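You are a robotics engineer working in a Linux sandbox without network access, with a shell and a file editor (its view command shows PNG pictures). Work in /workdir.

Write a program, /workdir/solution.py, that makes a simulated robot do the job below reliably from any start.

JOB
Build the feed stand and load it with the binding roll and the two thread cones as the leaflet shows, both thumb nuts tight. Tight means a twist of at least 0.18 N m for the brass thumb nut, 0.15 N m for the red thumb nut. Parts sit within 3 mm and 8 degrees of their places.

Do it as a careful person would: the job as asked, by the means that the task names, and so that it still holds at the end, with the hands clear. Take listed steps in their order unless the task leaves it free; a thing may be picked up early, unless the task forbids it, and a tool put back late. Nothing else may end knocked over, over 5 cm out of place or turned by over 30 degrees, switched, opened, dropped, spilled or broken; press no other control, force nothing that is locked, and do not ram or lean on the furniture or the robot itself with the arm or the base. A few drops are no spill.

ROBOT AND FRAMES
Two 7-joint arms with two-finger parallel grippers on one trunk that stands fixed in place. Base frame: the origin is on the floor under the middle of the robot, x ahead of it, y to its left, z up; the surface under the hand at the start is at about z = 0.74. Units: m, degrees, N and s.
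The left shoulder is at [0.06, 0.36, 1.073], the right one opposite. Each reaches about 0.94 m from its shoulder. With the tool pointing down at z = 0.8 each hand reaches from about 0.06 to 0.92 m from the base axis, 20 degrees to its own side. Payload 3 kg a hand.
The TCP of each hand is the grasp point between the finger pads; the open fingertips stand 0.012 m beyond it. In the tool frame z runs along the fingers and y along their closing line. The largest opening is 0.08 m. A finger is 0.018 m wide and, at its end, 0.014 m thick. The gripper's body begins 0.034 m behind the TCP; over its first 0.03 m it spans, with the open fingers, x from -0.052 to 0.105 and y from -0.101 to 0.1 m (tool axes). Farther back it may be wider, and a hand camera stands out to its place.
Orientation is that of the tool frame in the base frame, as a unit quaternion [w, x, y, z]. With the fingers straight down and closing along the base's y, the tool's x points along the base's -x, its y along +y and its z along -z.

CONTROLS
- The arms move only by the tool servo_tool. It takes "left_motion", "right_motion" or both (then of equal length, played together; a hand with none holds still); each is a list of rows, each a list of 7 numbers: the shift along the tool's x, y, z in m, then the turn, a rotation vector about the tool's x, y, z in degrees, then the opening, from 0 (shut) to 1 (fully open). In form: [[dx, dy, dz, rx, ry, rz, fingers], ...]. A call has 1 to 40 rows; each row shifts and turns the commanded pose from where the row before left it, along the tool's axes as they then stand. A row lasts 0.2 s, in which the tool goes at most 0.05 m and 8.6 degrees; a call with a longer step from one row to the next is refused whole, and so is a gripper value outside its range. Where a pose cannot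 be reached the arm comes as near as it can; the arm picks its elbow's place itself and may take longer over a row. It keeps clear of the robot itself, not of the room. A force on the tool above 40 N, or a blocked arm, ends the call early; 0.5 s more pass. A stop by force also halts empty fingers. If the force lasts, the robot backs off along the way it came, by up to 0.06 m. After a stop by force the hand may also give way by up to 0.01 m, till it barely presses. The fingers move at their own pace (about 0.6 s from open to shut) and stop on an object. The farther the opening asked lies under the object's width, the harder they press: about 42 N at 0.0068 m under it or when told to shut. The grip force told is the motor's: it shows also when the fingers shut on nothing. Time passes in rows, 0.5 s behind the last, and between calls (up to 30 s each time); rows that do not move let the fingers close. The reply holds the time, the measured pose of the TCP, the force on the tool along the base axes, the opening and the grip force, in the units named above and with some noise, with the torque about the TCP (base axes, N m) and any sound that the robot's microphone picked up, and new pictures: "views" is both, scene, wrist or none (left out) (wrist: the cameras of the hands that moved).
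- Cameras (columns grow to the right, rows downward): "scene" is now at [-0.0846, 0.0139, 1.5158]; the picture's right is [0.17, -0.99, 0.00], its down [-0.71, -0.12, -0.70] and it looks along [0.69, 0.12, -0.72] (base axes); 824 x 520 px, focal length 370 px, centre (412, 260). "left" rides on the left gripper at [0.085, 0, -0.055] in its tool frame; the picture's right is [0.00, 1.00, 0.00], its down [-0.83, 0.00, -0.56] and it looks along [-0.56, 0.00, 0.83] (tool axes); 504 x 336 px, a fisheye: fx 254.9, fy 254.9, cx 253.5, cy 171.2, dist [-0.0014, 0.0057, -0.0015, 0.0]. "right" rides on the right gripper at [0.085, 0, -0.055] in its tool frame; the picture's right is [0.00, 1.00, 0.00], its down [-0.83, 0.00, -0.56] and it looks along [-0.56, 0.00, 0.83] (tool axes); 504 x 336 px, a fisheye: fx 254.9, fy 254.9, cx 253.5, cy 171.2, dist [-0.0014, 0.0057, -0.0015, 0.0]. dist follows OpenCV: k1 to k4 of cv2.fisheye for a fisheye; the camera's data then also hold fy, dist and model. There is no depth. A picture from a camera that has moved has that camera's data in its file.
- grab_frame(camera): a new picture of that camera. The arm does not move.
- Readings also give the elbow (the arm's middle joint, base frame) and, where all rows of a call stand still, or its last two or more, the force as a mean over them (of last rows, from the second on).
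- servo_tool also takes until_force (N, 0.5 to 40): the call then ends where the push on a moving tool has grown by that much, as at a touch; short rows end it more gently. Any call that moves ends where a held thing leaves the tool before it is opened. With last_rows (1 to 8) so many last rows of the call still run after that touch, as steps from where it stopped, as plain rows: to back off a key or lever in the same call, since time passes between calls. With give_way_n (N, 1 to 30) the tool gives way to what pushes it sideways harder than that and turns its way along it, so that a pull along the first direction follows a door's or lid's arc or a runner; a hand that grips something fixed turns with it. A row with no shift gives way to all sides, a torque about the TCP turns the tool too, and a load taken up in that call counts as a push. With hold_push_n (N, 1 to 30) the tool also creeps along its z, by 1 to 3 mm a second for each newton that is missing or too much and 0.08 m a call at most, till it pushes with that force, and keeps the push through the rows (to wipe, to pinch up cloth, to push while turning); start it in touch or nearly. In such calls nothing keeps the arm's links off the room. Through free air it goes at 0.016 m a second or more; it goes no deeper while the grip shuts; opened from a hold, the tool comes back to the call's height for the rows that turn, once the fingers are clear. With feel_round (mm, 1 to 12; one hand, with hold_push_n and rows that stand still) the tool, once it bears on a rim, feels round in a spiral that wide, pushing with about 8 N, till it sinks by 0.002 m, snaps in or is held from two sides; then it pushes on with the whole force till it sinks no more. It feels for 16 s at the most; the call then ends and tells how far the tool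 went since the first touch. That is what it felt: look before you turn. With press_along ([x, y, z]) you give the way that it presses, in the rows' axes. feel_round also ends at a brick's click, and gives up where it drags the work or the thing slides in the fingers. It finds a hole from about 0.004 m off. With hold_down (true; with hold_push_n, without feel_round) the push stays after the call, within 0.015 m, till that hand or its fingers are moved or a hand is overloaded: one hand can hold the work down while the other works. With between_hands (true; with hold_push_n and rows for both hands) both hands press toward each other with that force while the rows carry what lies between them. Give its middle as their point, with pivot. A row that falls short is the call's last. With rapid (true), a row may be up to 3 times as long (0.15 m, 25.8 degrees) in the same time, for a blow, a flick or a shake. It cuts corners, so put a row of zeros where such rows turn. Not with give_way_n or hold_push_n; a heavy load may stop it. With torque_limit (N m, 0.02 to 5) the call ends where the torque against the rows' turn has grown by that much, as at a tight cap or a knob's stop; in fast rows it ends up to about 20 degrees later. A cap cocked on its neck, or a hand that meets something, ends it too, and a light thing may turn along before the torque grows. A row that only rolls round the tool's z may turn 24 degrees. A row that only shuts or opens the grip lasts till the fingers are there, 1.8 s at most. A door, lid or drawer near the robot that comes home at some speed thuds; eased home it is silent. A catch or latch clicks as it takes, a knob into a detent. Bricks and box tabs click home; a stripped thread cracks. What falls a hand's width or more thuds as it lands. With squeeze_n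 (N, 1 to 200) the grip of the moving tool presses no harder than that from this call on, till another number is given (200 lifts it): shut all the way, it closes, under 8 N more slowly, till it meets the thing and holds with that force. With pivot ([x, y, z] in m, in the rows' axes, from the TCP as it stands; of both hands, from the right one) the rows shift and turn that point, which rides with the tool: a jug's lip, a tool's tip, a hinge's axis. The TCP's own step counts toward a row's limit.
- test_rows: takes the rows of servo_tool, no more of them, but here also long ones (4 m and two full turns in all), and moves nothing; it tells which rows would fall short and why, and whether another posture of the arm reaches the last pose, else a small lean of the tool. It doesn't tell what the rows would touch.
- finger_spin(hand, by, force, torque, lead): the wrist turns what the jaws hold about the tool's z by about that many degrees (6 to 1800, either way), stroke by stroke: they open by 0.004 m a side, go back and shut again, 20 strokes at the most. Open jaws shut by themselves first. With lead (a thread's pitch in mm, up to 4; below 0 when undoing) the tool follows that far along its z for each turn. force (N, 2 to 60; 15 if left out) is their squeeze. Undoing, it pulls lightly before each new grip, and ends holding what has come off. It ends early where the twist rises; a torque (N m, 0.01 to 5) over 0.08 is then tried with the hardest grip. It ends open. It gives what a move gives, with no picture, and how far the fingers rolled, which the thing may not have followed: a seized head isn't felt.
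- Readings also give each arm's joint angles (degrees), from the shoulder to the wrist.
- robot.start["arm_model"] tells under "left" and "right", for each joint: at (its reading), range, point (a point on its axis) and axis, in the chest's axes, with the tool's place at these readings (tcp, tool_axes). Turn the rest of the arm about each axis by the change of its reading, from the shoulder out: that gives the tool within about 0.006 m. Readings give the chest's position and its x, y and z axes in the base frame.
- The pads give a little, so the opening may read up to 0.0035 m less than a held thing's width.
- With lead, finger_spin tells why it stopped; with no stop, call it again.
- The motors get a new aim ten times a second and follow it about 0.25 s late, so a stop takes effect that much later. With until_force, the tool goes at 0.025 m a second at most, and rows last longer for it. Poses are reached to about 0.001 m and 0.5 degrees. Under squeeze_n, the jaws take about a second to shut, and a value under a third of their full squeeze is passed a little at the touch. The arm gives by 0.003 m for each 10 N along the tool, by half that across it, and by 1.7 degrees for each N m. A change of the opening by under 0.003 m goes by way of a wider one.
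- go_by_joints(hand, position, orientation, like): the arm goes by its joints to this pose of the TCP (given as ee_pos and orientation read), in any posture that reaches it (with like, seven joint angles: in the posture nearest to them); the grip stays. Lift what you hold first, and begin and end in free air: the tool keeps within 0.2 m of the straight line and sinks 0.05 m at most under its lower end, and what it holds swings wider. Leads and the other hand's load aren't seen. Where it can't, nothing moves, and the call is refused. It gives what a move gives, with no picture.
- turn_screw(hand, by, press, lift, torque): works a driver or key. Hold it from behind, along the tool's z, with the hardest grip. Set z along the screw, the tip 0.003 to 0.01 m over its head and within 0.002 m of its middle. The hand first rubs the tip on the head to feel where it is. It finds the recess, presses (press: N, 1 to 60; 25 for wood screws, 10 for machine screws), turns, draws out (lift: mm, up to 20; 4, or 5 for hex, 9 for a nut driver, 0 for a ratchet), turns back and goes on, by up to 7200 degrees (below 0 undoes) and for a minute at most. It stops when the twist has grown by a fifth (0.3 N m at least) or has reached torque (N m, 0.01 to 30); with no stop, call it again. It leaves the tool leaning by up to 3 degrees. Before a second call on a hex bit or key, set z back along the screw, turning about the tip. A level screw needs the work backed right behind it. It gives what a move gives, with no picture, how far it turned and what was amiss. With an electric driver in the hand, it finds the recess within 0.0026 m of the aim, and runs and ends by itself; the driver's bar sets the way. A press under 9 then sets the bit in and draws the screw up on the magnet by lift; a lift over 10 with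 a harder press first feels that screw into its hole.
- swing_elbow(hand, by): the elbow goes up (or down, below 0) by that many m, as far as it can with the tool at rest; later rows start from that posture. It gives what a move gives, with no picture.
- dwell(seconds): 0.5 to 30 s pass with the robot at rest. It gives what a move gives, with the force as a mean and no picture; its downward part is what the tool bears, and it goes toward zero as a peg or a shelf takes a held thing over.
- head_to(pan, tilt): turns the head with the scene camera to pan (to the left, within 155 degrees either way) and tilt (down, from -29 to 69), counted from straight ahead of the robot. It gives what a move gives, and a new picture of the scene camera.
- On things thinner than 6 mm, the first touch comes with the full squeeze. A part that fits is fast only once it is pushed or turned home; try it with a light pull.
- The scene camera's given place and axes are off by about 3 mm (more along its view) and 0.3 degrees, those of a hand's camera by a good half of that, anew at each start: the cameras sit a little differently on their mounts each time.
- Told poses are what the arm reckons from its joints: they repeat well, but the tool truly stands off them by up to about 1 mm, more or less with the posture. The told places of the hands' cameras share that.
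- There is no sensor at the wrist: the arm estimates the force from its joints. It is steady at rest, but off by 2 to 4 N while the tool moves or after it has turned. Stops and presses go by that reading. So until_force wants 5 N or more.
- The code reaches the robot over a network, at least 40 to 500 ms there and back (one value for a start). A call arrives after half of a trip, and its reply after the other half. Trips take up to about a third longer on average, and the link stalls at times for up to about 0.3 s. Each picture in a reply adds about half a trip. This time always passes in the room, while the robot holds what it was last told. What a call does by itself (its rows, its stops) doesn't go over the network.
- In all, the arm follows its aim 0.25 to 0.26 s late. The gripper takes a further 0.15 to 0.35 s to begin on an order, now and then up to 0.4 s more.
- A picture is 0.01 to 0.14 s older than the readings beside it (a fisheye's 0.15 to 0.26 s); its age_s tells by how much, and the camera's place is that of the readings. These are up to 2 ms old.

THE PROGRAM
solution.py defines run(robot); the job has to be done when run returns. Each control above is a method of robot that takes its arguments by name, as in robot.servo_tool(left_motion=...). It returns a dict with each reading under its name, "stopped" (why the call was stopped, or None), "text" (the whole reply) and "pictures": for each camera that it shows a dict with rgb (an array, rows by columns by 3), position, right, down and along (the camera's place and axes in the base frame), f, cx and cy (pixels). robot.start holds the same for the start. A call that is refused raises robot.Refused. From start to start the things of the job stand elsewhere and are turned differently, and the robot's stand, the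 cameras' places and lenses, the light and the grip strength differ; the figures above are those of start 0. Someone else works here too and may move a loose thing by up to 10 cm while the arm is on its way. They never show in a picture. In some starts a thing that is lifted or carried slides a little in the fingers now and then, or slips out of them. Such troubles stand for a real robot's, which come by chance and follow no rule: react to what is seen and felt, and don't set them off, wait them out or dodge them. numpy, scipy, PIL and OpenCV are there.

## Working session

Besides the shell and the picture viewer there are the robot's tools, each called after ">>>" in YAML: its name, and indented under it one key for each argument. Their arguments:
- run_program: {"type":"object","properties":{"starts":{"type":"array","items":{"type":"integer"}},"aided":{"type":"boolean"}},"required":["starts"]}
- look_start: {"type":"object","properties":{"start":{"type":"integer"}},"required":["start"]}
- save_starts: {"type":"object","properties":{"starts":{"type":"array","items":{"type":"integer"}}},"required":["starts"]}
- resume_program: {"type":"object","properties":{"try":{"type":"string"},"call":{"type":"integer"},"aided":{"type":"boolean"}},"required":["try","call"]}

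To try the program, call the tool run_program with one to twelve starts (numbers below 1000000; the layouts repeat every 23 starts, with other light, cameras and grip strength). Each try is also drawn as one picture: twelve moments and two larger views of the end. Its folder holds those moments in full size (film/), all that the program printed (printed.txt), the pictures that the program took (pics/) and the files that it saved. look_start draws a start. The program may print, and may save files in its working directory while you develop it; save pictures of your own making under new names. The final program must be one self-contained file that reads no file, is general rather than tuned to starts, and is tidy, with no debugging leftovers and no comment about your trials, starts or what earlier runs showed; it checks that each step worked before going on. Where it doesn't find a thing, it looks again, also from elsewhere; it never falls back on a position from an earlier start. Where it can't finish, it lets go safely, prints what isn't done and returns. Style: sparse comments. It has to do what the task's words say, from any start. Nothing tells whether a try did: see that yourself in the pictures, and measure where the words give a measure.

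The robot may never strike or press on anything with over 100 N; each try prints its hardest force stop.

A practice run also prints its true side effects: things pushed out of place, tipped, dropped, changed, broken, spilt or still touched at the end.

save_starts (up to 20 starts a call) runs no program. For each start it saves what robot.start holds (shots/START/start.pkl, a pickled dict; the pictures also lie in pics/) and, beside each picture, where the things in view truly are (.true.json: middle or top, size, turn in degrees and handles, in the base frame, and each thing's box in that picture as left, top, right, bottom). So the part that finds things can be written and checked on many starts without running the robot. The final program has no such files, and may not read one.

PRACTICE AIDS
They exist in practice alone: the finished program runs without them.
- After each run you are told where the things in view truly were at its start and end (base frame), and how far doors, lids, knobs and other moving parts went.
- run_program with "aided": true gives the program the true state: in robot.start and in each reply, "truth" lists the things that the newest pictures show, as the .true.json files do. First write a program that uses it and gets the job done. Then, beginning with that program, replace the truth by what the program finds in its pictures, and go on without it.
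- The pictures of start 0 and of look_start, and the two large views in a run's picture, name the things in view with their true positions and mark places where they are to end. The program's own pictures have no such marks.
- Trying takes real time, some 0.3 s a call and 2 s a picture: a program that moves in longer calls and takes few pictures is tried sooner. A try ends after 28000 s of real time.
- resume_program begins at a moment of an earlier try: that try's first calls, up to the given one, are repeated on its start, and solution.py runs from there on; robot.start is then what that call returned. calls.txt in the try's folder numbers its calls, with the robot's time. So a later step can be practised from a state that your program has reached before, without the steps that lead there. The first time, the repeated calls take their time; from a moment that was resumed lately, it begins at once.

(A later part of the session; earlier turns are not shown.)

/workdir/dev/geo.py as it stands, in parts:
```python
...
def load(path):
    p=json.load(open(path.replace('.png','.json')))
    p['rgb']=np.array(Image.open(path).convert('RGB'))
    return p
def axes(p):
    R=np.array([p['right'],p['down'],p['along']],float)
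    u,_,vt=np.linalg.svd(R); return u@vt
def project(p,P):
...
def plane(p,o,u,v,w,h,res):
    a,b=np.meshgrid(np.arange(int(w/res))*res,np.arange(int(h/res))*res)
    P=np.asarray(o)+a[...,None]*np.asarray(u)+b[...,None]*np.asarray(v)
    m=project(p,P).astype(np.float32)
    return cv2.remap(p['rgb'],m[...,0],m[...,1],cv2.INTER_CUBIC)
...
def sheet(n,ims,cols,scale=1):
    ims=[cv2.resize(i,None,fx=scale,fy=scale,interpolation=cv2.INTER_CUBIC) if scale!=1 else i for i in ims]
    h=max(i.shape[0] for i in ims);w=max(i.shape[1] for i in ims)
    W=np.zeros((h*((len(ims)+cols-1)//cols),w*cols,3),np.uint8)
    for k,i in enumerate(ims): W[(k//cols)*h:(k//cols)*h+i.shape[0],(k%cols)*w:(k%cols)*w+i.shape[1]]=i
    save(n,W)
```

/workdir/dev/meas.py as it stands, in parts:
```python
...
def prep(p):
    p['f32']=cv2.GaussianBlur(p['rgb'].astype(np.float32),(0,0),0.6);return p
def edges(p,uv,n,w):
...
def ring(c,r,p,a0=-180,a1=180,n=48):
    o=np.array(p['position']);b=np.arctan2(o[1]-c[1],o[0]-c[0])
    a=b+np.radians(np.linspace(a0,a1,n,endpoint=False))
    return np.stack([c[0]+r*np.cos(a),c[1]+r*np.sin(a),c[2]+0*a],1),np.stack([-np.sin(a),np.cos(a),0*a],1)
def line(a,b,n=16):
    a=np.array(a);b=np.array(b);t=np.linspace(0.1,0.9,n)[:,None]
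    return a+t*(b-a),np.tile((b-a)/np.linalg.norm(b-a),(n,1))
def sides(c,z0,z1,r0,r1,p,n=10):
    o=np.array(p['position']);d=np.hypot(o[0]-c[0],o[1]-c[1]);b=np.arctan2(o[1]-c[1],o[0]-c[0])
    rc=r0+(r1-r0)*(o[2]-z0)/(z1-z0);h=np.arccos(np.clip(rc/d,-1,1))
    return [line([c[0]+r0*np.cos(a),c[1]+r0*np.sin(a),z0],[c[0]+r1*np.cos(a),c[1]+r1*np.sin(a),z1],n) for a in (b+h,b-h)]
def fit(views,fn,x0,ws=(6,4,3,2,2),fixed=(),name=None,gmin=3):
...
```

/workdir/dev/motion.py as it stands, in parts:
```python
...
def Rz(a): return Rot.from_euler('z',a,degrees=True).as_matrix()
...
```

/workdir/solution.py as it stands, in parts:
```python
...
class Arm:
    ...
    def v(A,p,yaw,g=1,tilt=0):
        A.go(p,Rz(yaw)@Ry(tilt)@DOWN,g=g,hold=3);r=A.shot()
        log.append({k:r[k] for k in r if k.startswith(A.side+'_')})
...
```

>>> run_program:
  starts: [6,1,16,5]
  aided: true

```text
start 6: the program ran to its end; ended at 48 s after 27 calls; force stops 0; side effects: door leaf is still touched; picture: runs/008_start6/film.png
truly, at the start (base frame, m): red felt washer middle [0.72, 0.242, 0.763], turned -90.0 degrees; white reel flange middle [0.753, 0.429, 0.759], turned 36.0 degrees; small binding roll middle [0.82, 0.248, 0.764], turned -90.0 degrees; yellow reel flange middle [0.59, 0.363, 0.76], turned 87.0 degrees; brake spring middle [0.653, 0.272, 0.769], turned -90.0 degrees; green guide roller middle [0.593, 0.245, 0.776], turned -90.0 degrees; spool pin middle [0.593, -0.205, 0.794], turned -90.0 degrees; spool plate middle [0.835, -0.218, 0.765], turned -90.0 degrees; orange foam pad middle [0.747, -0.218, 0.765], turned -90.0 degrees; cone holder middle [0.829, -0.005, 0.772], turned 48.0 degrees; small black thread cone middle [0.63, -0.427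, 0.797], turned -50.0 degrees; spool pin middle [0.593, -0.257, 0.794], turned -90.0 degrees; spool plate middle [0.835, -0.306, 0.765], turned -90.0 degrees; orange foam pad middle [0.747, -0.306, 0.765], turned -90.0 degrees; cone holder middle [0.861, -0.466, 0.76], turned -137.0 degrees; small red thread cone middle [0.675, -0.239, 0.797], turned -82.0 degrees
truly, at the end (base frame, m): red felt washer middle [0.72, 0.242, 0.763], turned -90.0 degrees; white reel flange middle [0.753, 0.429, 0.759], turned 36.0 degrees; small binding roll middle [0.82, 0.248, 0.764], turned -90.0 degrees; yellow reel flange middle [0.59, 0.363, 0.76], turned 87.0 degrees; brake spring middle [0.653, 0.272, 0.769], turned -90.0 degrees; green guide roller middle [0.593, 0.245, 0.776], turned -90.0 degrees; spool pin middle [0.593, -0.205, 0.794], turned -90.0 degrees; spool plate middle [0.835, -0.218, 0.765], turned -90.0 degrees; orange foam pad middle [0.747, -0.218, 0.765], turned -90.0 degrees; cone holder middle [0.829, -0.005, 0.772], turned 48.0 degrees; small black thread cone middle [0.63, -0.427, 0.797], turned -50.0 degrees; spool pin middle [0.593, -0.257, 0.794], turned -90.0 degrees; spool plate middle [0.835, -0.306, 0.765], turned -90.0 degrees; orange foam pad middle [0.747, -0.306, 0.765], turned -90.0 degrees; cone holder middle [0.861, -0.466, 0.76], turned -137.0 degrees; small red thread cone middle [0.675, -0.239, 0.797], turned -82.0 degrees
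stopped stopped in row 5 (left hand): the arm was blocked (forearm on something outside); the commanded pose is now the measured one
stopped stopped in row 2 (left hand): the arm was blocked; the commanded pose is now the measured one

start 1: the program ran to its end; ended at 40 s after 27 calls; force stops 0; side effects: none; picture: runs/008_start1/film.png
truly, at the start (base frame, m): red felt washer middle [0.72, 0.292, 0.763], turned -90.0 degrees; white reel flange middle [0.79, 0.485, 0.759], turned 2.0 degrees; small binding roll middle [0.82, 0.298, 0.764], turned -90.0 degrees; yellow reel flange middle [0.638, 0.502, 0.76], turned -101.0 degrees; brake spring middle [0.653, 0.322, 0.769], turned -90.0 degrees; green guide roller middle [0.593, 0.295, 0.776], turned -90.0 degrees; spool pin middle [0.593, -0.155, 0.794], turned -90.0 degrees; spool plate middle [0.835, -0.168, 0.765], turned -90.0 degrees; orange foam pad middle [0.747, -0.168, 0.765], turned -90.0 degrees; cone holder middle [0.555, 0.027, 0.772], turned 144.0 degrees; small black thread cone middle [0.777, -0.366, 0.797], turned 75.0 degrees; spool pin middle [0.593, -0.207, 0.794], turned -90.0 degrees; spool plate middle [0.835, -0.256, 0.765], turned -90.0 degrees; orange foam pad middle [0.747, -0.256, 0.765], turned -90.0 degrees; cone holder middle [0.648, -0.335, 0.772], turned 135.0 degrees; small red thread cone middle [0.655, -0.42, 0.785], turned 126.0 degrees
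truly, at the end (base frame, m): red felt washer middle [0.72, 0.292, 0.763], turned -90.0 degrees; white reel flange middle [0.79, 0.485, 0.759], turned 2.0 degrees; small binding roll middle [0.82, 0.298, 0.764], turned -90.0 degrees; yellow reel flange middle [0.638, 0.502, 0.76], turned -101.0 degrees; brake spring middle [0.653, 0.322, 0.769], turned -90.0 degrees; green guide roller middle [0.593, 0.295, 0.776], turned -90.0 degrees; spool pin middle [0.593, -0.155, 0.794], turned -90.0 degrees; spool plate middle [0.835, -0.168, 0.765], turned -90.0 degrees; orange foam pad middle [0.747, -0.168, 0.765], turned -90.0 degrees; cone holder middle [0.555, 0.027, 0.772], turned 144.0 degrees; small black thread cone middle [0.777, -0.366, 0.797], turned 75.0 degrees; spool pin middle [0.593, -0.207, 0.794], turned -90.0 degrees; spool plate middle [0.835, -0.256, 0.765], turned -90.0 degrees; orange foam pad middle [0.747, -0.256, 0.765], turned -90.0 degrees; cone holder middle [0.648, -0.335, 0.772], turned 135.0 degrees; small red thread cone middle [0.655, -0.42, 0.785], turned 126.0 degrees

start 16: the program ran to its end; ended at 45 s after 27 calls; force stops 0; side effects: none; picture: runs/008_start16/film.png
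truly, at the start (base frame, m): red felt washer middle [0.72, 0.342, 0.763], turned -90.0 degrees; white reel flange middle [0.812, 0.536, 0.759], turned -79.0 degrees; small binding roll middle [0.82, 0.348, 0.764], turned -90.0 degrees; yellow reel flange middle [0.623, 0.497, 0.76], turned -41.0 degrees; brake spring middle [0.653, 0.372, 0.769], turned -90.0 degrees; green guide roller middle [0.593, 0.345, 0.776], turned -90.0 degrees; spool pin middle [0.593, -0.105, 0.794], turned -90.0 degrees; spool plate middle [0.835, -0.118, 0.765], turned -90.0 degrees; orange foam pad middle [0.747, -0.118, 0.765], turned -90.0 degrees; cone holder middle [0.629, -0.326, 0.772], turned -153.0 degrees; small black thread cone middle [0.925, -0.188, 0.785], turned 60.0 degrees; spool pin middle [0.593, -0.157, 0.794], turned -90.0 degrees; spool plate middle [0.835, -0.206, 0.765], turned -90.0 degrees; orange foam pad middle [0.747, -0.206, 0.765], turned -90.0 degrees; cone holder middle [0.661, -0.257, 0.772], turned -155.0 degrees; small red thread cone middle [0.557, -0.229, 0.797], turned -155.0 degrees
truly, at the end (base frame, m): red felt washer middle [0.72, 0.342, 0.763], turned -90.0 degrees; white reel flange middle [0.812, 0.536, 0.759], turned -79.0 degrees; small binding roll middle [0.82, 0.348, 0.764], turned -90.0 degrees; yellow reel flange middle [0.623, 0.497, 0.76], turned -41.0 degrees; brake spring middle [0.653, 0.372, 0.769], turned -90.0 degrees; green guide roller middle [0.593, 0.345, 0.776], turned -90.0 degrees; spool pin middle [0.593, -0.105, 0.794], turned -90.0 degrees; spool plate middle [0.835, -0.118, 0.765], turned -90.0 degrees; orange foam pad middle [0.747, -0.118, 0.765], turned -90.0 degrees; cone holder middle [0.629, -0.326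, 0.772], turned -153.0 degrees; small black thread cone middle [0.925, -0.188, 0.785], turned 60.0 degrees; spool pin middle [0.593, -0.157, 0.794], turned -90.0 degrees; spool plate middle [0.835, -0.206, 0.765], turned -90.0 degrees; orange foam pad middle [0.747, -0.206, 0.765], turned -90.0 degrees; cone holder middle [0.661, -0.257, 0.772], turned -155.0 degrees; small red thread cone middle [0.557, -0.229, 0.797], turned -155.0 degrees

start 5: the program ran to its end; ended at 51 s after 27 calls; force stops 0; side effects: none; picture: runs/008_start5/film.png
truly, at the start (base frame, m): red felt washer middle [0.72, 0.292, 0.763], turned -90.0 degrees; white reel flange middle [0.804, 0.483, 0.759], turned 92.0 degrees; small binding roll middle [0.875, 0.341, 0.764], turned 8.0 degrees; yellow reel flange middle [0.601, 0.445, 0.76], turned -132.0 degrees; brake spring middle [0.653, 0.322, 0.769], turned -90.0 degrees; green guide roller middle [0.593, 0.295, 0.776], turned -90.0 degrees; spool pin middle [0.593, -0.155, 0.794], turned -90.0 degrees; spool plate middle [0.835, -0.168, 0.765], turned -90.0 degrees; orange foam pad middle [0.747, -0.168, 0.765], turned -90.0 degrees; cone holder middle [0.567, -0.264, 0.772], turned -157.0 degrees; small black thread cone middle [0.698, -0.357, 0.797], turned -143.0 degrees; spool pin middle [0.593, -0.207, 0.794], turned -90.0 degrees; spool plate middle [0.835, -0.256, 0.765], turned -90.0 degrees; orange foam pad middle [0.747, -0.256, 0.765], turned -90.0 degrees; cone holder middle [0.644, -0.158, 0.772], turned 37.0 degrees; small red thread cone middle [0.79, -0.368, 0.797], turned -110.0 degrees
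truly, at the end (base frame, m): red felt washer middle [0.72, 0.292, 0.763], turned -90.0 degrees; white reel flange middle [0.804, 0.483, 0.759], turned 92.0 degrees; small binding roll middle [0.875, 0.341, 0.764], turned 8.0 degrees; yellow reel flange middle [0.601, 0.445, 0.76], turned -132.0 degrees; brake spring middle [0.653, 0.322, 0.769], turned -90.0 degrees; green guide roller middle [0.593, 0.295, 0.776], turned -90.0 degrees; spool pin middle [0.593, -0.155, 0.794], turned -90.0 degrees; spool plate middle [0.835, -0.168, 0.765], turned -90.0 degrees; orange foam pad middle [0.747, -0.168, 0.765], turned -90.0 degrees; cone holder middle [0.567, -0.264, 0.772], turned -157.0 degrees; small black thread cone middle [0.698, -0.357, 0.797], turned -143.0 degrees; spool pin middle [0.593, -0.207, 0.794], turned -90.0 degrees; spool plate middle [0.835, -0.256, 0.765], turned -90.0 degrees; orange foam pad middle [0.747, -0.256, 0.765], turned -90.0 degrees; cone holder middle [0.644, -0.158, 0.772], turned 37.0 degrees; small red thread cone middle [0.79, -0.368, 0.797], turned -110.0 degrees
```

```bash
cd /workdir; ls -lt --time-style=full-iso runs | head -6; ls runs/$(ls runs | tail -1) runs/$(ls runs | tail -1)/pics
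```

```text
total 36
drwxr-xr-x 4 agent agent 4096 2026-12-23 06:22:57.318279216 +0000 008_start6
drwxr-xr-x 4 agent agent 4096 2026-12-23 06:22:45.890279729 +0000 008_start16
drwxr-xr-x 4 agent agent 4096 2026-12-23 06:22:44.690279783 +0000 008_start5
drwxr-xr-x 4 agent agent 4096 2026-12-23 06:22:44.410279796 +0000 008_start1
drwxr-xr-x 4 agent agent 4096 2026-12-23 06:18:47.742290424 +0000 007_start6
runs/008_start6:
calls.txt
film
film.png
log.json
pics
printed.txt
solution.py

runs/008_start6/pics:
000_left.json
000_left.png
000_right.json
000_right.png
000_scene.json
000_scene.png
004_left.json
004_left.png
007_left.json
007_left.png
009_left.json
009_left.png
012_left.json
012_left.png
015_left.json
015_left.png
017_left.json
017_left.png
024_right.json
024_right.png
026_right.json
026_right.png
028_right.json
028_right.png
031_right.json
031_right.png
034_right.json
034_right.png
```

```bash
cd /workdir; for s in 6 5; do python3 -c "
import json
for l in json.load(open('runs/008_start$s/log.json')):
    k=[x for x in l if 'joint' in x][0];s=k.split('_')[0]
    print(s,l[s+'_ee_pos'],l[k],l[s+'_elbow'])
"; done; cd dev; python3 -c "
from geo import *
import glob
F=sorted(glob.glob('../runs/008_start6/film/*.png'))
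print(F)
sheet('t',[np.array(Image.open(f).convert('RGB')) for f in F[2:8]],3,0.75)"
```

```text
['../runs/008_start6/film/00_0s.png', '../runs/008_start6/film/01_5s.png', '../runs/008_start6/film/02_5s.png', '../runs/008_start6/film/03_13s.png', '../runs/008_start6/film/04_19s.png', '../runs/008_start6/film/05_26s.png', '../runs/008_start6/film/06_26s.png', '../runs/008_start6/film/07_33s.png', '../runs/008_start6/film/08_41s.png', '../runs/008_start6/film/09_47s.png', '../runs/008_start6/film/10_47s.png', '../runs/008_start6/film/11_48s.png']Traceback (most recent call last):
  File "<string>", line 4, in <module>
    k=[x for x in l if 'joint' in x][0];s=k.split('_')[0]
      ~~~~~~~~~~~~~~~~~~~~~~~~~~~~~~^^^
IndexError: list index out of range
Traceback (most recent call last):
  File "<string>", line 4, in <module>
    k=[x for x in l if 'joint' in x][0];s=k.split('_')[0]
      ~~~~~~~~~~~~~~~~~~~~~~~~~~~~~~^^^
IndexError: list index out of range
```

View /workdir/pics/t.png

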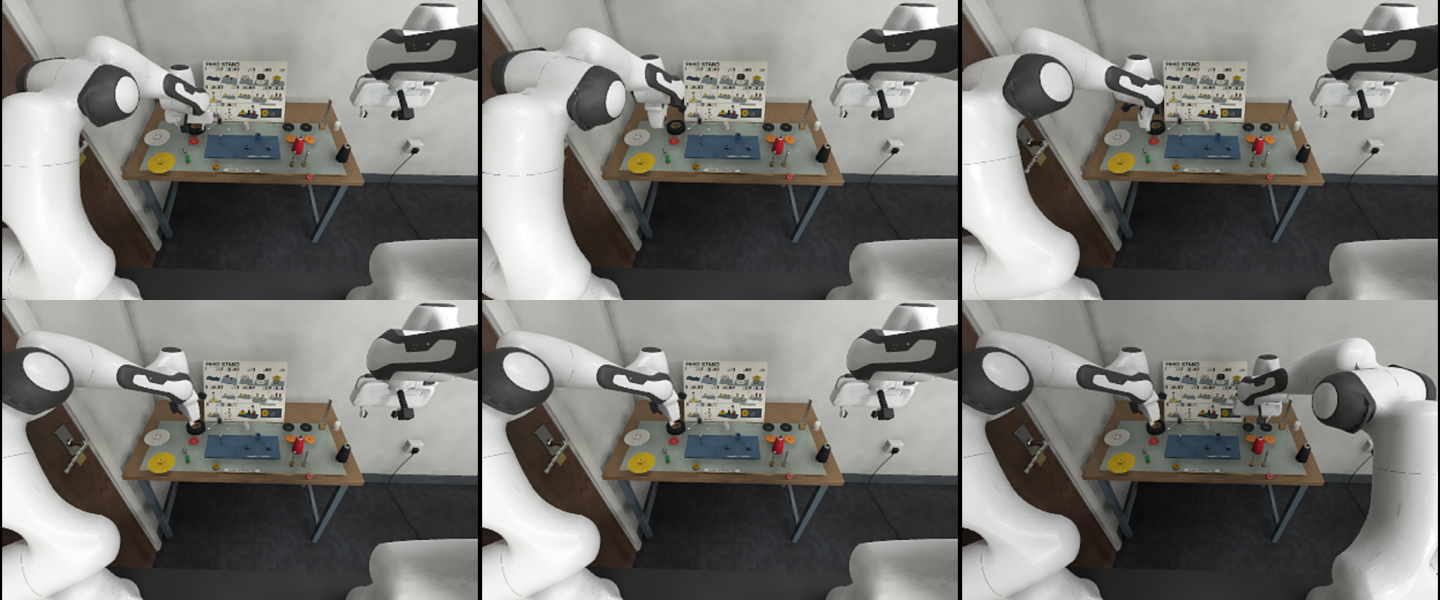

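```bash
cd /workdir
cd dev; cat > m2.py <<'EOF'
from meas import *
DOWN=np.array([[-1.,0,0],[0,1,0],[0,0,-1]])
CAM=np.array([0.085,0,-0.055]); a=np.arctan2(0.5625,0.8268)
RC=np.array([[0,1,0],[-np.cos(a),0,-np.sin(a)],[-np.sin(a),0,np.cos(a)]])
def tool(p):
    R=axes(p).T@RC; return np.array(p['position'])-R@CAM,R
def corrected(p,x):
    # rotation about the TCP then shift, tool axes
    t,R=tool(p);dR=Rot.from_rotvec(np.array([x['a'],x['b'],x['c']])*1000,degrees=True).as_matrix()
    q=dict(p);q['position']=t+R@(dR@CAM+[x['tx'],x['ty'],x['tz']]);A=RC@dR.T@R.T
    q['right'],q['down'],q['along']=A;return q
def to_told(p,x,P,T):
    q=corrected(p,x);M=axes(q).T@axes(p)
    return (P-q['position'])@M+p['position'],T@M
Z=dict(tx=0,ty=0,tz=0,a=0,b=0,c=0)
def fingers(x,p):
    t,R=tool(p);out=[];w=p['w']/2
    for s in (-1,1):
        for A,B in [((0.009,w+x['yc'],-0.007),(0.009,w+x['yc2'],0.011)),((0.008,w+x['yd'],x['zd']),(-0.008,w+x['yd2'],x['zd']))]:
            P,T=line(np.array(A)*[1,s,1],np.array(B)*[1,s,1],12)
            out.append(to_told(p,x,P@R.T+t,T@R.T))
    return out
if __name__=='__main__':
  IM=[]
  for s in (6,1,16,5):
    off={6:-50,16:50}.get(s,0)
    for side in ('left','right'):
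        V=[prep(load(f)) for f in sorted(glob.glob(f'../runs/008_start{s}/pics/*{side}.png'))[1:]][:5]
        for p,g in zip(V,(1,.3,1,.6,1)): p['w']=0.08*g
        C=lambda x,z:(x['x'],x['y'],x[z])
        if side=='left':
            fn=lambda x,p:[to_told(p,x,*c) for c in [ring(C(x,'z'),x['r'],p,100,260),ring(C(x,'z0'),x['r'],p,-70,70)]];x0=dict(x=720,y=292+off,z=765,z0=762,r=24.8)
        else:
            fn=lambda x,p:[to_told(p,x,*c) for c in [ring(C(x,'z'),x['r'],p,100,260),ring(C(x,'z'),x['h'],p,n=20)]];x0=dict(x=747,y=-168+off,z=769,h=4.3,r=25.3)
        x,ims=fit(V,fn,dict(x0,**Z),ws=(10,8,6,4,3,2,2),fixed=('z','a','b','c'),name=f'{s} {side}');IM+=ims[:1]
        F=dict(yc=10,yc2=10,yd=10,yd2=10,zd=-8)
        y,ims=fit(V,fingers,dict(F,**{k:x[k] for k in Z}),ws=(8,6,4,3,2,2),fixed=list(Z),name='    fingers');IM+=ims[:2]
  sheet('t',IM[:12],6)
EOF
python3 m2.py
```

```text
6 left {'x': 719.8, 'y': 240.97, 'z': 765.0, 'z0': 762.27, 'r': 24.88, 'tx': -2.09, 'ty': 0.52, 'tz': -1.87, 'a': 0.0, 'b': 0.0, 'c': 0.0} med 0.21
    fingers {'yc': 9.21, 'yc2': 8.9, 'yd': 8.39, 'yd2': 8.34, 'zd': -5.76, 'tx': -2.09, 'ty': 0.52, 'tz': -1.87, 'a': 0.0, 'b': 0.0, 'c': 0.0} med 0.14
6 right {'x': 747.3, 'y': -219.48, 'z': 769.0, 'h': 4.35, 'r': 25.13, 'tx': -2.22, 'ty': 0.4, 'tz': -2.53, 'a': 0.0, 'b': 0.0, 'c': 0.0} med 0.2
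    fingers {'yc': 8.77, 'yc2': 8.58, 'yd': 8.37, 'yd2': 8.32, 'zd': -6.17, 'tx': -2.22, 'ty': 0.4, 'tz': -2.53, 'a': 0.0, 'b': 0.0, 'c': 0.0} med 0.44
1 left {'x': 718.76, 'y': 292.84, 'z': 765.0, 'z0': 762.6, 'r': 24.88, 'tx': -3.92, 'ty': 0.95, 'tz': 2.89, 'a': 0.0, 'b': 0.0, 'c': 0.0} med 0.25
    fingers {'yc': 8.93, 'yc2': 8.69, 'yd': 8.33, 'yd2': 8.24, 'zd': -4.81, 'tx': -3.92, 'ty': 0.95, 'tz': 2.89, 'a': 0.0, 'b': 0.0, 'c': 0.0} med 0.75
1 right {'x': 745.82, 'y': -167.45, 'z': 769.0, 'h': 4.09, 'r': 25.22, 'tx': 0.66, 'ty': -0.5, 'tz': -2.48, 'a': 0.0, 'b': 0.0, 'c': 0.0} med 0.17
    fingers {'yc': 9.05, 'yc2': 8.67, 'yd': 7.25, 'yd2': 7.02, 'zd': -7.1, 'tx': 0.66, 'ty': -0.5, 'tz': -2.48, 'a': 0.0, 'b': 0.0, 'c': 0.0} med 0.62
16 left {'x': 720.11, 'y': 342.4, 'z': 765.0, 'z0': 762.16, 'r': 24.87, 'tx': -1.64, 'ty': -2.14, 'tz': 0.03, 'a': 0.0, 'b': 0.0, 'c': 0.0} med 0.18
    fingers {'yc': 9.21, 'yc2': 8.98, 'yd': 8.37, 'yd2': 8.32, 'zd': -5.21, 'tx': -1.64, 'ty': -2.14, 'tz': 0.03, 'a': 0.0, 'b': 0.0, 'c': 0.0} med 0.13
16 right {'x': 747.16, 'y': -116.98, 'z': 769.0, 'h': 4.23, 'r': 25.09, 'tx': 2.38, 'ty': 1.64, 'tz': -1.75, 'a': 0.0, 'b': 0.0, 'c': 0.0} med 0.11
    fingers {'yc': 10.18, 'yc2': 7.48, 'yd': 9.46, 'yd2': 9.24, 'zd': -3.93, 'tx': 2.38, 'ty': 1.64, 'tz': -1.75, 'a': 0.0, 'b': 0.0, 'c': 0.0} med 0.46
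5 left {'x': 720.81, 'y': 292.28, 'z': 765.0, 'z0': 761.49, 'r': 24.78, 'tx': 1.83, 'ty': -0.14, 'tz': -1.1, 'a': 0.0, 'b': 0.0, 'c': 0.0} med 0.12
    fingers {'yc': 9.35, 'yc2': 9.22, 'yd': 7.85, 'yd2': 7.77, 'zd': -5.94, 'tx': 1.83, 'ty': -0.14, 'tz': -1.1, 'a': 0.0, 'b': 0.0, 'c': 0.0} med 0.41
5 right {'x': 747.72, 'y': -168.05, 'z': 769.0, 'h': 4.14, 'r': 25.31, 'tx': -3.02, 'ty': 0.04, 'tz': 1.22, 'a': 0.0, 'b': 0.0, 'c': 0.0} med 0.15
    fingers {'yc': 9.72, 'yc2': 8.96, 'yd': 7.39, 'yd2': 7.28, 'zd': -7.42, 'tx': -3.02, 'ty': 0.04, 'tz': 1.22, 'a': 0.0, 'b': 0.0, 'c': 0.0} med 0.76
```

View /workdir/pics/t.png

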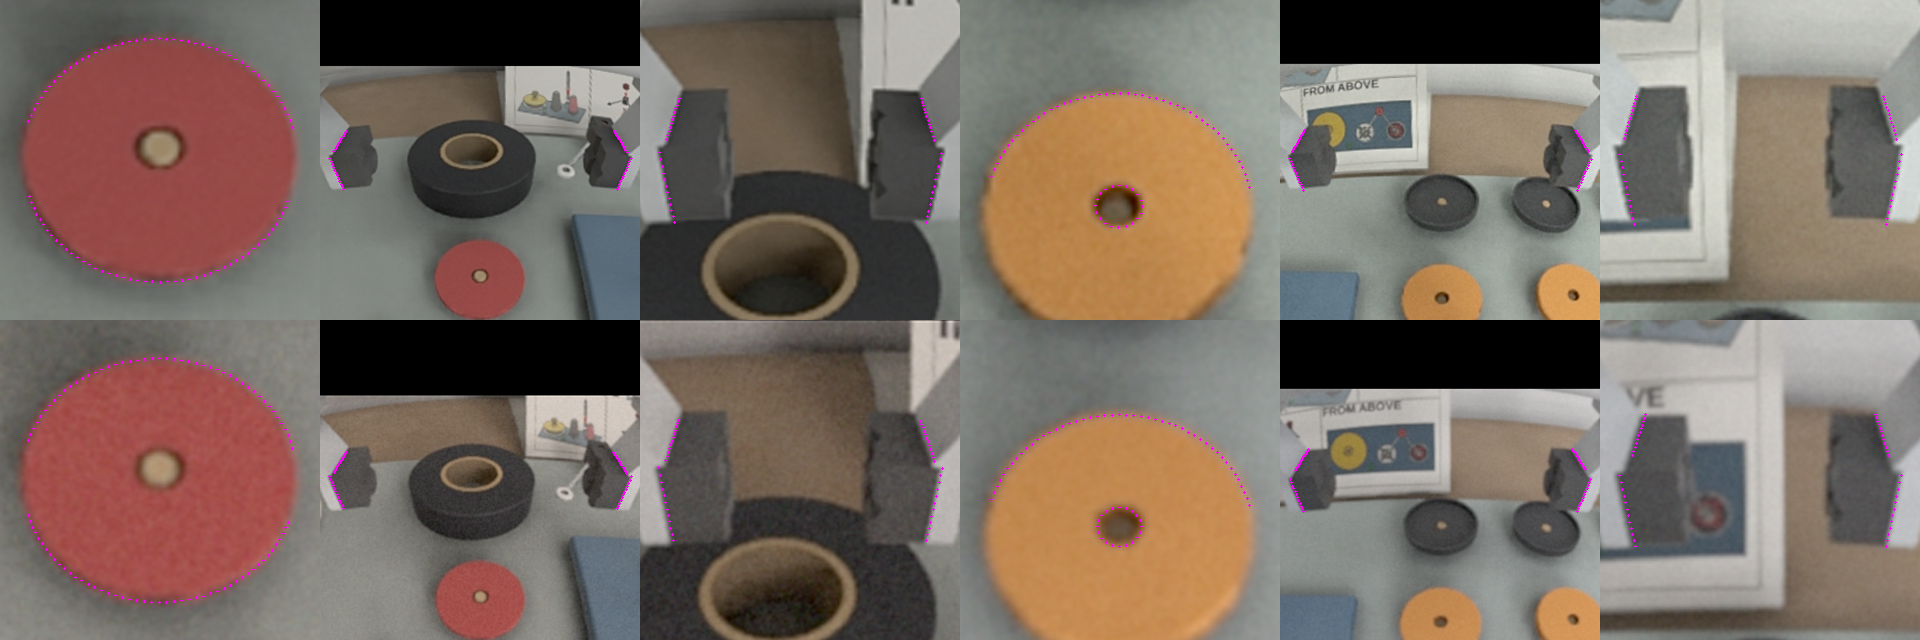

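```bash
cd /workdir/dev; cat > m3.py <<'EOF'
from m2 import *
def flines(f,w):
    # f in mm
    L=[((9,f[0],-6),(9,f[1],10)),((8,f[2],f[4]),(-8,f[3],f[4])),((f[5],2,f[6]),(f[5],8.5,f[6]+f[9])),((f[7],2,f[8]),(f[7],7.5,f[8]+f[10]))]
    P=[];T=[]
    for s in (-1,1):
        for A,B in L:
            p,t=line((np.array(A)/1000+[0,w/2,0])*[1,s,1],(np.array(B)/1000+[0,w/2,0])*[1,s,1],8);P.append(p);T.append(t)
    return np.concatenate(P),np.concatenate(T)
def toolcam(p,c):
    dR=Rot.from_rotvec(c[3:],degrees=True).as_matrix();A=RC@dR.T
    return dict(p,position=dR@CAM+np.array(c[:3])/1000,right=A[0],down=A[1],along=A[2])
sets=[]
for s in (6,1,16,5):
    for side in ('left','right'):
        V=[prep(load(f)) for f in sorted(glob.glob(f'../runs/008_start{s}/pics/*{side}.png'))[1:]][:5]
        for p,g in zip(V,(1,.3,1,.6,1)): p['w']=0.08*g
        sets.append((s,side,V))
f=np.array([9.1,8.9,8.3,8.3,-5.8,9,12,-9,-5.8,0,0.])
cs=np.zeros((len(sets),6))
cs[:,:3]=[(-2.09,.52,-1.87),(-2.22,.4,-2.53),(-3.92,.95,2.89),(.66,-.5,-2.48),(-1.64,-2.14,.03),(2.38,1.64,-1.75),(1.83,-.14,-1.1),(-3.02,.04,1.22)]
free=[0,1,2,3,4,6,8,9,10]
for w in (6,5,3,2,2):
    obs=[]
    for (s,side,V),c in zip(sets,cs):
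        for p in V:
            P,T=flines(f,p['w']);q=toolcam(p,c);uv=project(q,P);t=project(q,P+1e-4*T)-uv;t/=np.linalg.norm(t,axis=1,keepdims=True);n=np.stack([t[:,1],-t[:,0]],1)
            d,g=edges(p,uv,n,w);obs.append((uv+d[:,None]*n,n,(g>4)*np.minimum(1,g/12)))
    def res(v):
        ff=f.copy();ff[free]=v[:len(free)];C=v[len(free):].reshape(-1,6);out=[];k=0
        FL={wd:flines(ff,wd)[0] for wd in {p['w'] for p in sets[0][2]}}
        for (s,side,V),c in zip(sets,C):
            q=toolcam(V[0],c)
            for p in V:
                e,n,wt=obs[k];k+=1;out.append(((project(q,FL[p['w']])-e)*n).sum(1)*wt)
        return np.concatenate(out+[C[:,3:].ravel()*0.3/0.17,C[:,:3].ravel()*0.1])
    r=least_squares(res,np.r_[f[free],cs.ravel()],loss='soft_l1',f_scale=0.3,max_nfev=8)
    f[free]=r.x[:len(free)];cs=r.x[len(free):].reshape(-1,6)
    print(w,f.round(2),np.median(np.abs(r.fun)).round(3))
print(cs.round(2))
pickle.dump((f,cs),open('fing.pkl','wb'))
for (s,side,V),c in zip(sets,cs):
    off={6:-50,16:50}.get(s,0)
    C=lambda x,z:(x['x'],x['y'],x[z])
    if side=='left':
        fn=lambda x,p:[to_told(p,x,*c) for c in [ring(C(x,'z'),x['r'],p,100,260),ring(C(x,'z0'),x['r'],p,-70,70)]];x0=dict(x=720,y=292+off,z=765,z0=762,r=24.8)
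    else:
        fn=lambda x,p:[to_told(p,x,*c) for c in [ring(C(x,'z'),x['r'],p,100,260),ring(C(x,'z'),x['h'],p,n=20)]];x0=dict(x=747,y=-168+off,z=769,h=4.3,r=25.3)
    x0=dict(x0,**dict(zip(Z,c)))
    fit(V,fn,x0,ws=(6,4,3,2,2),fixed=('tx','ty','tz','a','b','c'),name=f'{s} {side}')
    fit(V,fn,x0,ws=(6,4,3,2,2),fixed=('tz','c'),name=f'    free')
EOF
python3 m3.py | sed "s/'//g"
```

```text
6 [ 9.3   9.06  8.16  8.11 -5.64  9.   10.22 -9.   -5.44 -0.82  0.08] 0.264
5 [ 9.5   9.31  8.01  7.96 -6.07  9.    9.31 -9.   -5.34  0.09 -0.13] 0.126
3 [ 9.49  9.31  8.02  7.95 -5.25  9.   10.09 -9.   -4.52  0.06 -0.14] 0.116
2 [ 9.47  9.32  8.02  7.95 -5.09  9.   10.24 -9.   -4.36  0.07 -0.14] 0.115
2 [ 9.46  9.32  8.02  7.95 -5.17  9.   10.15 -9.   -4.45  0.07 -0.14] 0.113
[[-1.56  0.53 -0.85  0.02 -0.01  0.02]
 [-1.29  0.07 -1.16 -0.15 -0.09 -0.09]
 [-3.53  0.58  3.07  0.07  0.01  0.03]
 [ 1.14 -0.89 -1.7  -0.06 -0.05 -0.03]
 [-1.15 -2.1   0.47  0.03 -0.16  0.16]
 [ 3.08  0.93 -1.15 -0.15  0.37  0.09]
 [ 1.8  -0.36 -0.55  0.02  0.74 -0.01]
 [-2.42 -0.48  2.65 -0.22 -0.06 -0.03]]
6 left {x: 719.67, y: 240.88, z: 762.52, z0: 761.05, r: 25.13, tx: -1.56, ty: 0.53, tz: -0.85, a: 0.02, b: -0.01, c: 0.02} med 0.22
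    free {x: 719.75, y: 240.97, z: 764.22, z0: 761.13, r: 24.82, tx: -1.59, ty: 0.36, tz: -0.85, a: -0.08, b: -0.28, c: 0.02} med 0.12
6 right {x: 747.21, y: -219.61, z: 766.13, h: 4.34, r: 25.21, tx: -1.29, ty: 0.07, tz: -1.16, a: -0.15, b: -0.09, c: -0.09} med 0.2
    free {x: 747.32, y: -219.48, z: 767.86, h: 4.33, r: 25.1, tx: -1.94, ty: -0.74, tz: -1.16, a: -0.53, b: -0.18, c: -0.09} med 0.15
1 left {x: 718.67, y: 292.45, z: 763.88, z0: 762.44, r: 25.05, tx: -3.53, ty: 0.58, tz: 3.07, a: 0.07, b: 0.01, c: 0.03} med 0.32
    free {x: 718.74, y: 292.87, z: 765.05, z0: 762.79, r: 24.82, tx: -3.56, ty: 1.04, tz: 3.07, a: 0.05, b: -0.24, c: 0.03} med 0.23
1 right {x: 745.84, y: -167.63, z: 767.42, h: 4.1, r: 25.28, tx: 1.14, ty: -0.89, tz: -1.7, a: -0.06, b: -0.05, c: -0.03} med 0.2
    free {x: 745.86, y: -167.44, z: 768.36, h: 4.1, r: 25.22, tx: 0.9, ty: -0.68, tz: -1.7, a: -0.08, b: -0.15, c: -0.03} med 0.17
16 left {x: 720.02, y: 342.41, z: 764.13, z0: 761.48, r: 24.95, tx: -1.15, ty: -2.1, tz: 0.47, a: 0.03, b: -0.16, c: 0.16} med 0.19
    free {x: 720.04, y: 342.49, z: 764.87, z0: 761.55, r: 24.79, tx: -0.97, ty: -1.74, tz: 0.47, a: 0.2, b: -0.4, c: 0.16} med 0.11
16 right {x: 746.83, y: -117.28, z: 764.9, h: 4.28, r: 25.43, tx: 3.08, ty: 0.93, tz: -1.15, a: -0.15, b: 0.37, c: 0.09} med 0.33
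    free {x: 747.16, y: -116.97, z: 768.63, h: 4.22, r: 25.05, tx: 2.66, ty: 1.1, tz: -1.15, a: -0.23, b: -0.17, c: 0.09} med 0.12
5 left {x: 720.65, y: 292.02, z: 760.39, z0: 760.99, r: 25.56, tx: 1.8, ty: -0.36, tz: -0.55, a: 0.02, b: 0.74, c: -0.01} med 0.41
    free {x: 720.78, y: 292.27, z: 764.51, z0: 760.92, r: 24.76, tx: 1.97, ty: -0.34, tz: -0.55, a: -0.11, b: -0.07, c: -0.01} med 0.11
5 right {x: 747.67, y: -168.15, z: 766.63, h: 4.15, r: 25.33, tx: -2.42, ty: -0.48, tz: 2.65, a: -0.22, b: -0.06, c: -0.03} med 0.17
    free {x: 747.73, y: -168.04, z: 767.52, h: 4.15, r: 25.33, tx: -3.2, ty: -0.99, tz: 2.65, a: -0.48, b: 0.09, c: -0.03} med 0.13
```

```bash
cd /workdir/dev; cat > m4.py <<'EOF'
from m2 import *
F=sorted(glob.glob('../runs/005_start6/pics/*.png'))[3:]
cal={'left':(-1.59,.36,-.85,-.08,-.28,.02),'right':(-1.5,-.1,-1.16,-.2,-.25,-.09)}
V=[prep(corrected(load(f),{k:v/1000 for k,v in zip(Z,cal['left' if 'left' in f else 'right'])})) for f in F]
IM=[]
def F_(vs,fn,x0,name,show=2,**k):
    x,ims=fit([V[i] for i in vs],fn,x0,name=name,**k);IM.extend(ims[:show]);return x
C=lambda x,z:(x['x'],x['y'],x[z])
def T(*o):
    X,e=tri([(V[i],np.array([503-u,335-v])) for i,u,v in o]);return (X*1000).round(1),e
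if __name__=='__main__':
    s=1.3
    print('c_nl',T((7,(864-655)/s,(1213-874)/s),(9,266/s,372/s),(17,(1510-1310)/s,(1046-874)/s)))
    print('c_fl',T((7,(888-655)/s,(1026-874)/s),(9,281/s,152/s),(13,(1094-655)/s,(594-437)/s)))
    print('c_nr',T((21,363,286),(22,900-504,272),(33,360,1222-1008)))
    print('c_fr',T((21,339,151),(22,861-504,113),(23,1335-1008,166)))
    print('s1',T((21,194,222),(22,680-504,189),(23,1111-1008,275)))
    print('s2',T((21,311,223),(22,832-504,191),(23,1277-1008,288)))
    print('sq',T((21,252,153),(22,756-504,105),(23,1194-1008,175),(24,1799-1512,273)))
    print('spindle',T((7,(979-655)/s,(1024-874)/s),(8,(1536-1310)/s,(1026-874)/s),(9,421/s,152/s),(18,325/s,(1456-1311)/s)))
    print('pin',T((7,(1116-655)/s,(1162-874)/s),(8,(1707-1310)/s,(1191-874)/s),(10,(957-655)/s,205/s),(18,455/s,(1541-1311)/s)))
    print('brass',T((17,(1606-1310)/s,(1127-874)/s),(18,290/s,(1694-1311)/s),(10,(796-655)/s,362/s)))
    print('red',T((31,1273-1008,862-672),(32,1819-1512,934-672),(30,807-504,949-672)))
    print('guide',T((11,(1622-1310)/s,182/s),(12,519/s,(592-437)/s),(6,47/s,(1245-874)/s)))
    print('eyeL',T((11,(1518-1310)/s,299/s),(12,477/s,(703-437)/s),(9,283/s,112/s)))
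    print('eyeR',T((11,(1726-1310)/s,300/s),(12,615/s,(693-437)/s),(9,412/s,114/s)))
    print('masttop',T((26,958-504,411-336),(27,1256-1008,438-336),(28,1760-1512,509-336),(34,792-504,1157-1008)))
    print('mastsh',T((27,1256-1008,456-336),(28,1760-1512,529-336),(34,792-504,1174-1008)))
    print('matNR',T((29,261,993-672),(30,953-504,912-672),(31,1449-1008,843-672)))
    print('matFR',T((27,1289-1008,523-336),(28,1797-1512,562-336),(29,257,742-672)))
    print('matNL',T((15,146/s,(1216-874)/s),(14,(1320-1310)/s,(765-437)/s)))
    print('matFL',T((16,(956-655)/s,(970-874)/s),(15,247/s,(899-874)/s),(12,71/s,(606-437)/s)))
    print('tabNR',T((30,990-504,928-672),(31,1496-1008,870-672)))
    print('tabFR',T((27,1317-1008,427-336),(28,1826-1512,448-336),(29,288,696-672)))
    print('tabNL',onz(V[15],(503-55/s,335-(1243-874)/s),0.74),'wall',onz(V[16],(503-(790-655)/s,335-(1200-874)/s),0.0))
    print('leafTL',T((0,220/s,121/s),(2,(1510-1310)/s,121/s),(18,263/s,(1349-1311)/s)))
    print('leafBL',T((11,(1510-1310)/s,181/s),(12,376/s,(587-437)/s),(9,259/s,76/s)))
    print('leafBR',T((25,322,506-336),(26,697-504,505-336),(27,1133-1008,513-336)))
EOF
python3 m4.py
```

```text
c_nl (array([621.2, 178.1, 758.3]), [[0.4, 0.0], [0.4, -0.2], [-0.8, 0.1]])
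c_fl (array([764.5, 180. , 767.1]), [[-1.2, -0.8], [1.8, 0.1], [-0.6, 0.9]])
c_nr (array([ 621.5, -159.9,  761.7]), [[0.0, 0.2], [0.2, -0.3], [-0.2, 0.1]])
c_fr (array([ 765.4, -159.6,  765.9]), [[-0.9, -0.1], [1.1, 0.4], [0.1, -0.3]])
s1 (array([677.5, -13.7, 780.9]), [[-0.3, -0.9], [-0.2, 0.2], [0.7, 1.1]])
s2 (array([ 677.7, -112.2,  778.7]), [[0.5, -0.7], [-0.4, 0.6], [-0.3, 0.3]])
sq (array([741.4, -62.8, 792.9]), [[-0.5, -0.3], [-0.4, -0.1], [0.2, 0.9], [1.2, -0.5]])
spindle (array([694.6, 108.9, 837.6]), [[-0.1, -0.2], [0.5, 0.1], [-0.6, 0.4], [0.2, -0.3]])
pin (array([638.7,  38.9, 798.9]), [[0.3, 0.7], [0.2, -0.8], [0.3, 0.3], [-0.6, -0.2]])
brass (array([567.1, 120.2, 765.5]), [[0.2, -0.3], [-0.3, 0.2], [0.0, 0.2]])
red (array([ 528.8, -271.8,  756.1]), [[-0.8, 0.1], [-0.0, 0.1], [0.7, -0.2]])
guide (array([863.8, 133.6, 782.7]), [[4.2, -0.3], [-2.6, -0.4], [-2.9, -0.2]])
eyeL (array([799.2, 179.5, 775. ]), [[-0.2, 0.1], [-0.4, 0.2], [0.3, -0.2]])
eyeR (array([799.6,  80.9, 774.4]), [[0.3, 0.1], [-0.4, 0.4], [0.0, -0.4]])
masttop (array([ 844. , -389.1,  931.1]), [[-0.9, -0.7], [0.3, -0.7], [1.3, 2.2], [-0.6, -0.4]])
mastsh (array([ 837.8, -389.1,  920.2]), [[0.3, -1.3], [1.2, 1.4], [-1.1, 0.3]])
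matNR (array([ 546.4, -430.9,  748.7]), [[0.6, 0.8], [0.4, 0.1], [-1.2, -0.8]])
matFR (array([ 881.1, -431.5,  753.2]), [[-0.7, -0.6], [0.8, 0.5], [-0.0, 0.2]])
matNL (array([545.7, 447. , 749.7]), [[-0.0, -1.1], [-0.0, 0.9]])
matFL (array([883.4, 447.6, 751.5]), [[0.2, 0.8], [-0.2, -0.3], [0.1, -0.3]])
tabNR (array([ 519.8, -495.3,  740.8]), [[-0.0, 0.0], [0.0, -0.0]])
tabFR (array([1093.4, -502.8,  738.5]), [[-0.7, -1.0], [-0.5, 1.1], [0.9, -0.0]])
tabNL [0.52013647 0.51591256 0.74      ] wall [ 8.68016806e-01  1.00971064e+00 -1.11022302e-16]
leafTL (array([1073.3,  218.3, 1007.5]), [[-4.3, 2.6], [7.4, 0.6], [-1.3, -1.4]])
leafBL (array([897.5, 214.7, 747.1]), [[1.1, 1.0], [-0.2, -0.3], [-0.6, -0.5]])
leafBR (array([ 900.5, -205.3,  746.5]), [[0.2, -0.0], [-0.6, -0.9], [0.4, 0.7]])
```

```bash
cd /workdir/dev; cat > m5.py <<'EOF'
from m4 import *
def rect(x0,x1,y0,y1,z,n=12): return [line((x0,y0,z),(x0,y1,z),n),line((x1,y0,z),(x1,y1,z),n),line((x0,y0,z),(x1,y0,z),n),line((x0,y1,z),(x1,y1,z),n)]
for nm,y,vs in (('s1',-12.5,[8,10,7]),('s1r',-12.5,[22,23,21,33]),('s2r',-112,[22,23,21,33])):
    F_(vs,lambda x,p:[ring(C(x,'z'),x['r'],p),ring(C(x,'z'),x['h'],p,n=20),ring(C(x,'z0'),x['r'],p,-60,60,16)],dict(x=678,y=y,z=779,z0=763,r=11.5,h=4.3),nm,ws=(4,3,2,2),show=1)
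F_([24,23,22,21,25],lambda x,p:rect(x['x']-x['a'],x['x']+x['a'],x['y']-x['a'],x['y']+x['a'],x['z'],8)+rect(x['x']-x['h'],x['x']+x['h'],x['y']-x['h'],x['y']+x['h'],x['z'],6),dict(x=741,y=-62.5,z=793,a=12.5,h=6.4),'sq',ws=(4,3,2,2))
F_([21,22,23,7,8,9,10],lambda x,p:rect(x['x0'],x['x1'],x['y0'],x['y1'],x['z']),dict(x0=621,x1=766,y0=-160,y1=180,z=762),'base',ws=(3,3,2,2))
F_([18,19,7,8,9],lambda x,p:sides(C(x,'z'),0.775,0.82,x['r'],x['r'],p)+[ring(C(x,'z'),x['rt'],p,120,240,8)],dict(x=694.5,y=109.5,z=838,r=4,rt=2.7),'spindle',ws=(3,3,2,2),show=3)
F_([18,10,7,8,33],lambda x,p:sides(C(x,'z'),0.77,0.793,x['r'],x['r'],p)+[ring(C(x,'z'),x['rt'],p,120,240,8)],dict(x=638.5,y=39,z=799,r=3,rt=2),'pin',ws=(3,3,2,2))
F_([17,18,10,14,19],lambda x,p:[ring(C(x,'z'),x['r'],p,100,260),ring(C(x,'z'),x['h'],p,n=16),ring(C(x,'z0'),x['r'],p,-60,60)],dict(x=567,y=120,z=765.5,z0=752,r=15,h=4.3),'brass',ws=(5,4,3,2))
def view(name,i,c,h,k=8):
    p=V[i];o=np.array(p['position']);d=np.array(c)/1000-o;d[2]=0;d/=np.linalg.norm(d);u=np.array([d[1],-d[0],0])
    im=plane(p,np.array(c)/1000-u*h/1000+[0,0,h/1000],u,[0,0,-1],2*h/1000,2*h/1000,2*h/1000/320)
    im=np.ascontiguousarray((255*(im/255.)**0.65).astype(np.uint8))
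    for t in range(-100,100,10):
        cv2.line(im,(0,int(160-t*160/h)),(12,int(160-t*160/h)),(255,0,255),1);cv2.line(im,(int(160+t*160/h),308),(int(160+t*160/h),320),(255,0,255),1)
    cv2.putText(im,f'{name} z={c[2]}',(14,14),0,0.5,(255,255,0),1);IM.append(im)
view('spring',19,(653,272,770),20);view('roller',19,(593,245,770),30);view('brass',19,(567,120,760),25);view('spindle',18,(694,110,800),50)
view('pin',32,(593,-257,800),50);view('cone',32,(630,-427,800),55);view('holder',11,(829,-5,770),30);view('red',32,(529,-272,750),25)
view('mast',34,(844,-389,900),40);view('guide',18,(848,130,770),40);view('socket',33,(678,-112,770),30)
sheet('t',IM,6)
p=load('../shots/6/pics/000_scene.png')
print(tri([(p,(494.1,107.3)),(V[2],np.array([503-(1847-1310)/1.3,335-157/1.3]))])[0] if 0 else '', tri([(p,(494.1,107.3)),(V[18],np.array([503-508/1.3,335-(1365-1311)/1.3])),(V[33],np.array([503-305,335-(1033-1008)]))]))
print(T((0,220/1.3,121/1.3),(18,263/1.3,(1349-1311)/1.3),(19,(1000-655)/1.3,(1342-1311)/1.3)))
EOF
python3 m5.py | sed "s/'//g"
```

```text
s1 {x: 676.98, y: -13.23, z: 780.67, z0: 763.95, r: 11.8, h: 3.94} med 0.2
s1r {x: 677.2, y: -13.41, z: 779.21, z0: 763.81, r: 11.82, h: 4.09} med 0.35
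s2r {x: 676.85, y: -111.66, z: 781.01, z0: 763.99, r: 11.58, h: 4.03} med 0.31
sq {x: 741.45, y: -62.65, z: 792.45, a: 12.15, h: 6.28} med 0.32
base {x0: 621.09, x1: 770.06, y0: -161.0, y1: 178.8, z: 761.46} med 0.13
spindle {x: 694.51, y: 109.43, z: 837.69, r: 3.46, rt: 3.17} med 0.27
pin {x: 639.65, y: 38.78, z: 798.65, r: 2.86, rt: 1.81} med 0.23
brass {x: 565.93, y: 120.03, z: 766.66, z0: 753.03, r: 14.59, h: 4.24} med 0.3
 (array([ 1.03394743, -0.20567733,  1.00354176]), [[3.5, 3.5], [6.1, 2.4], [-1.3, 1.1]])
(array([1044.8,  213.8, 1003.6]), [[0.5, -1.7], [-1.0, 0.1], [0.7, 0.5]])
```

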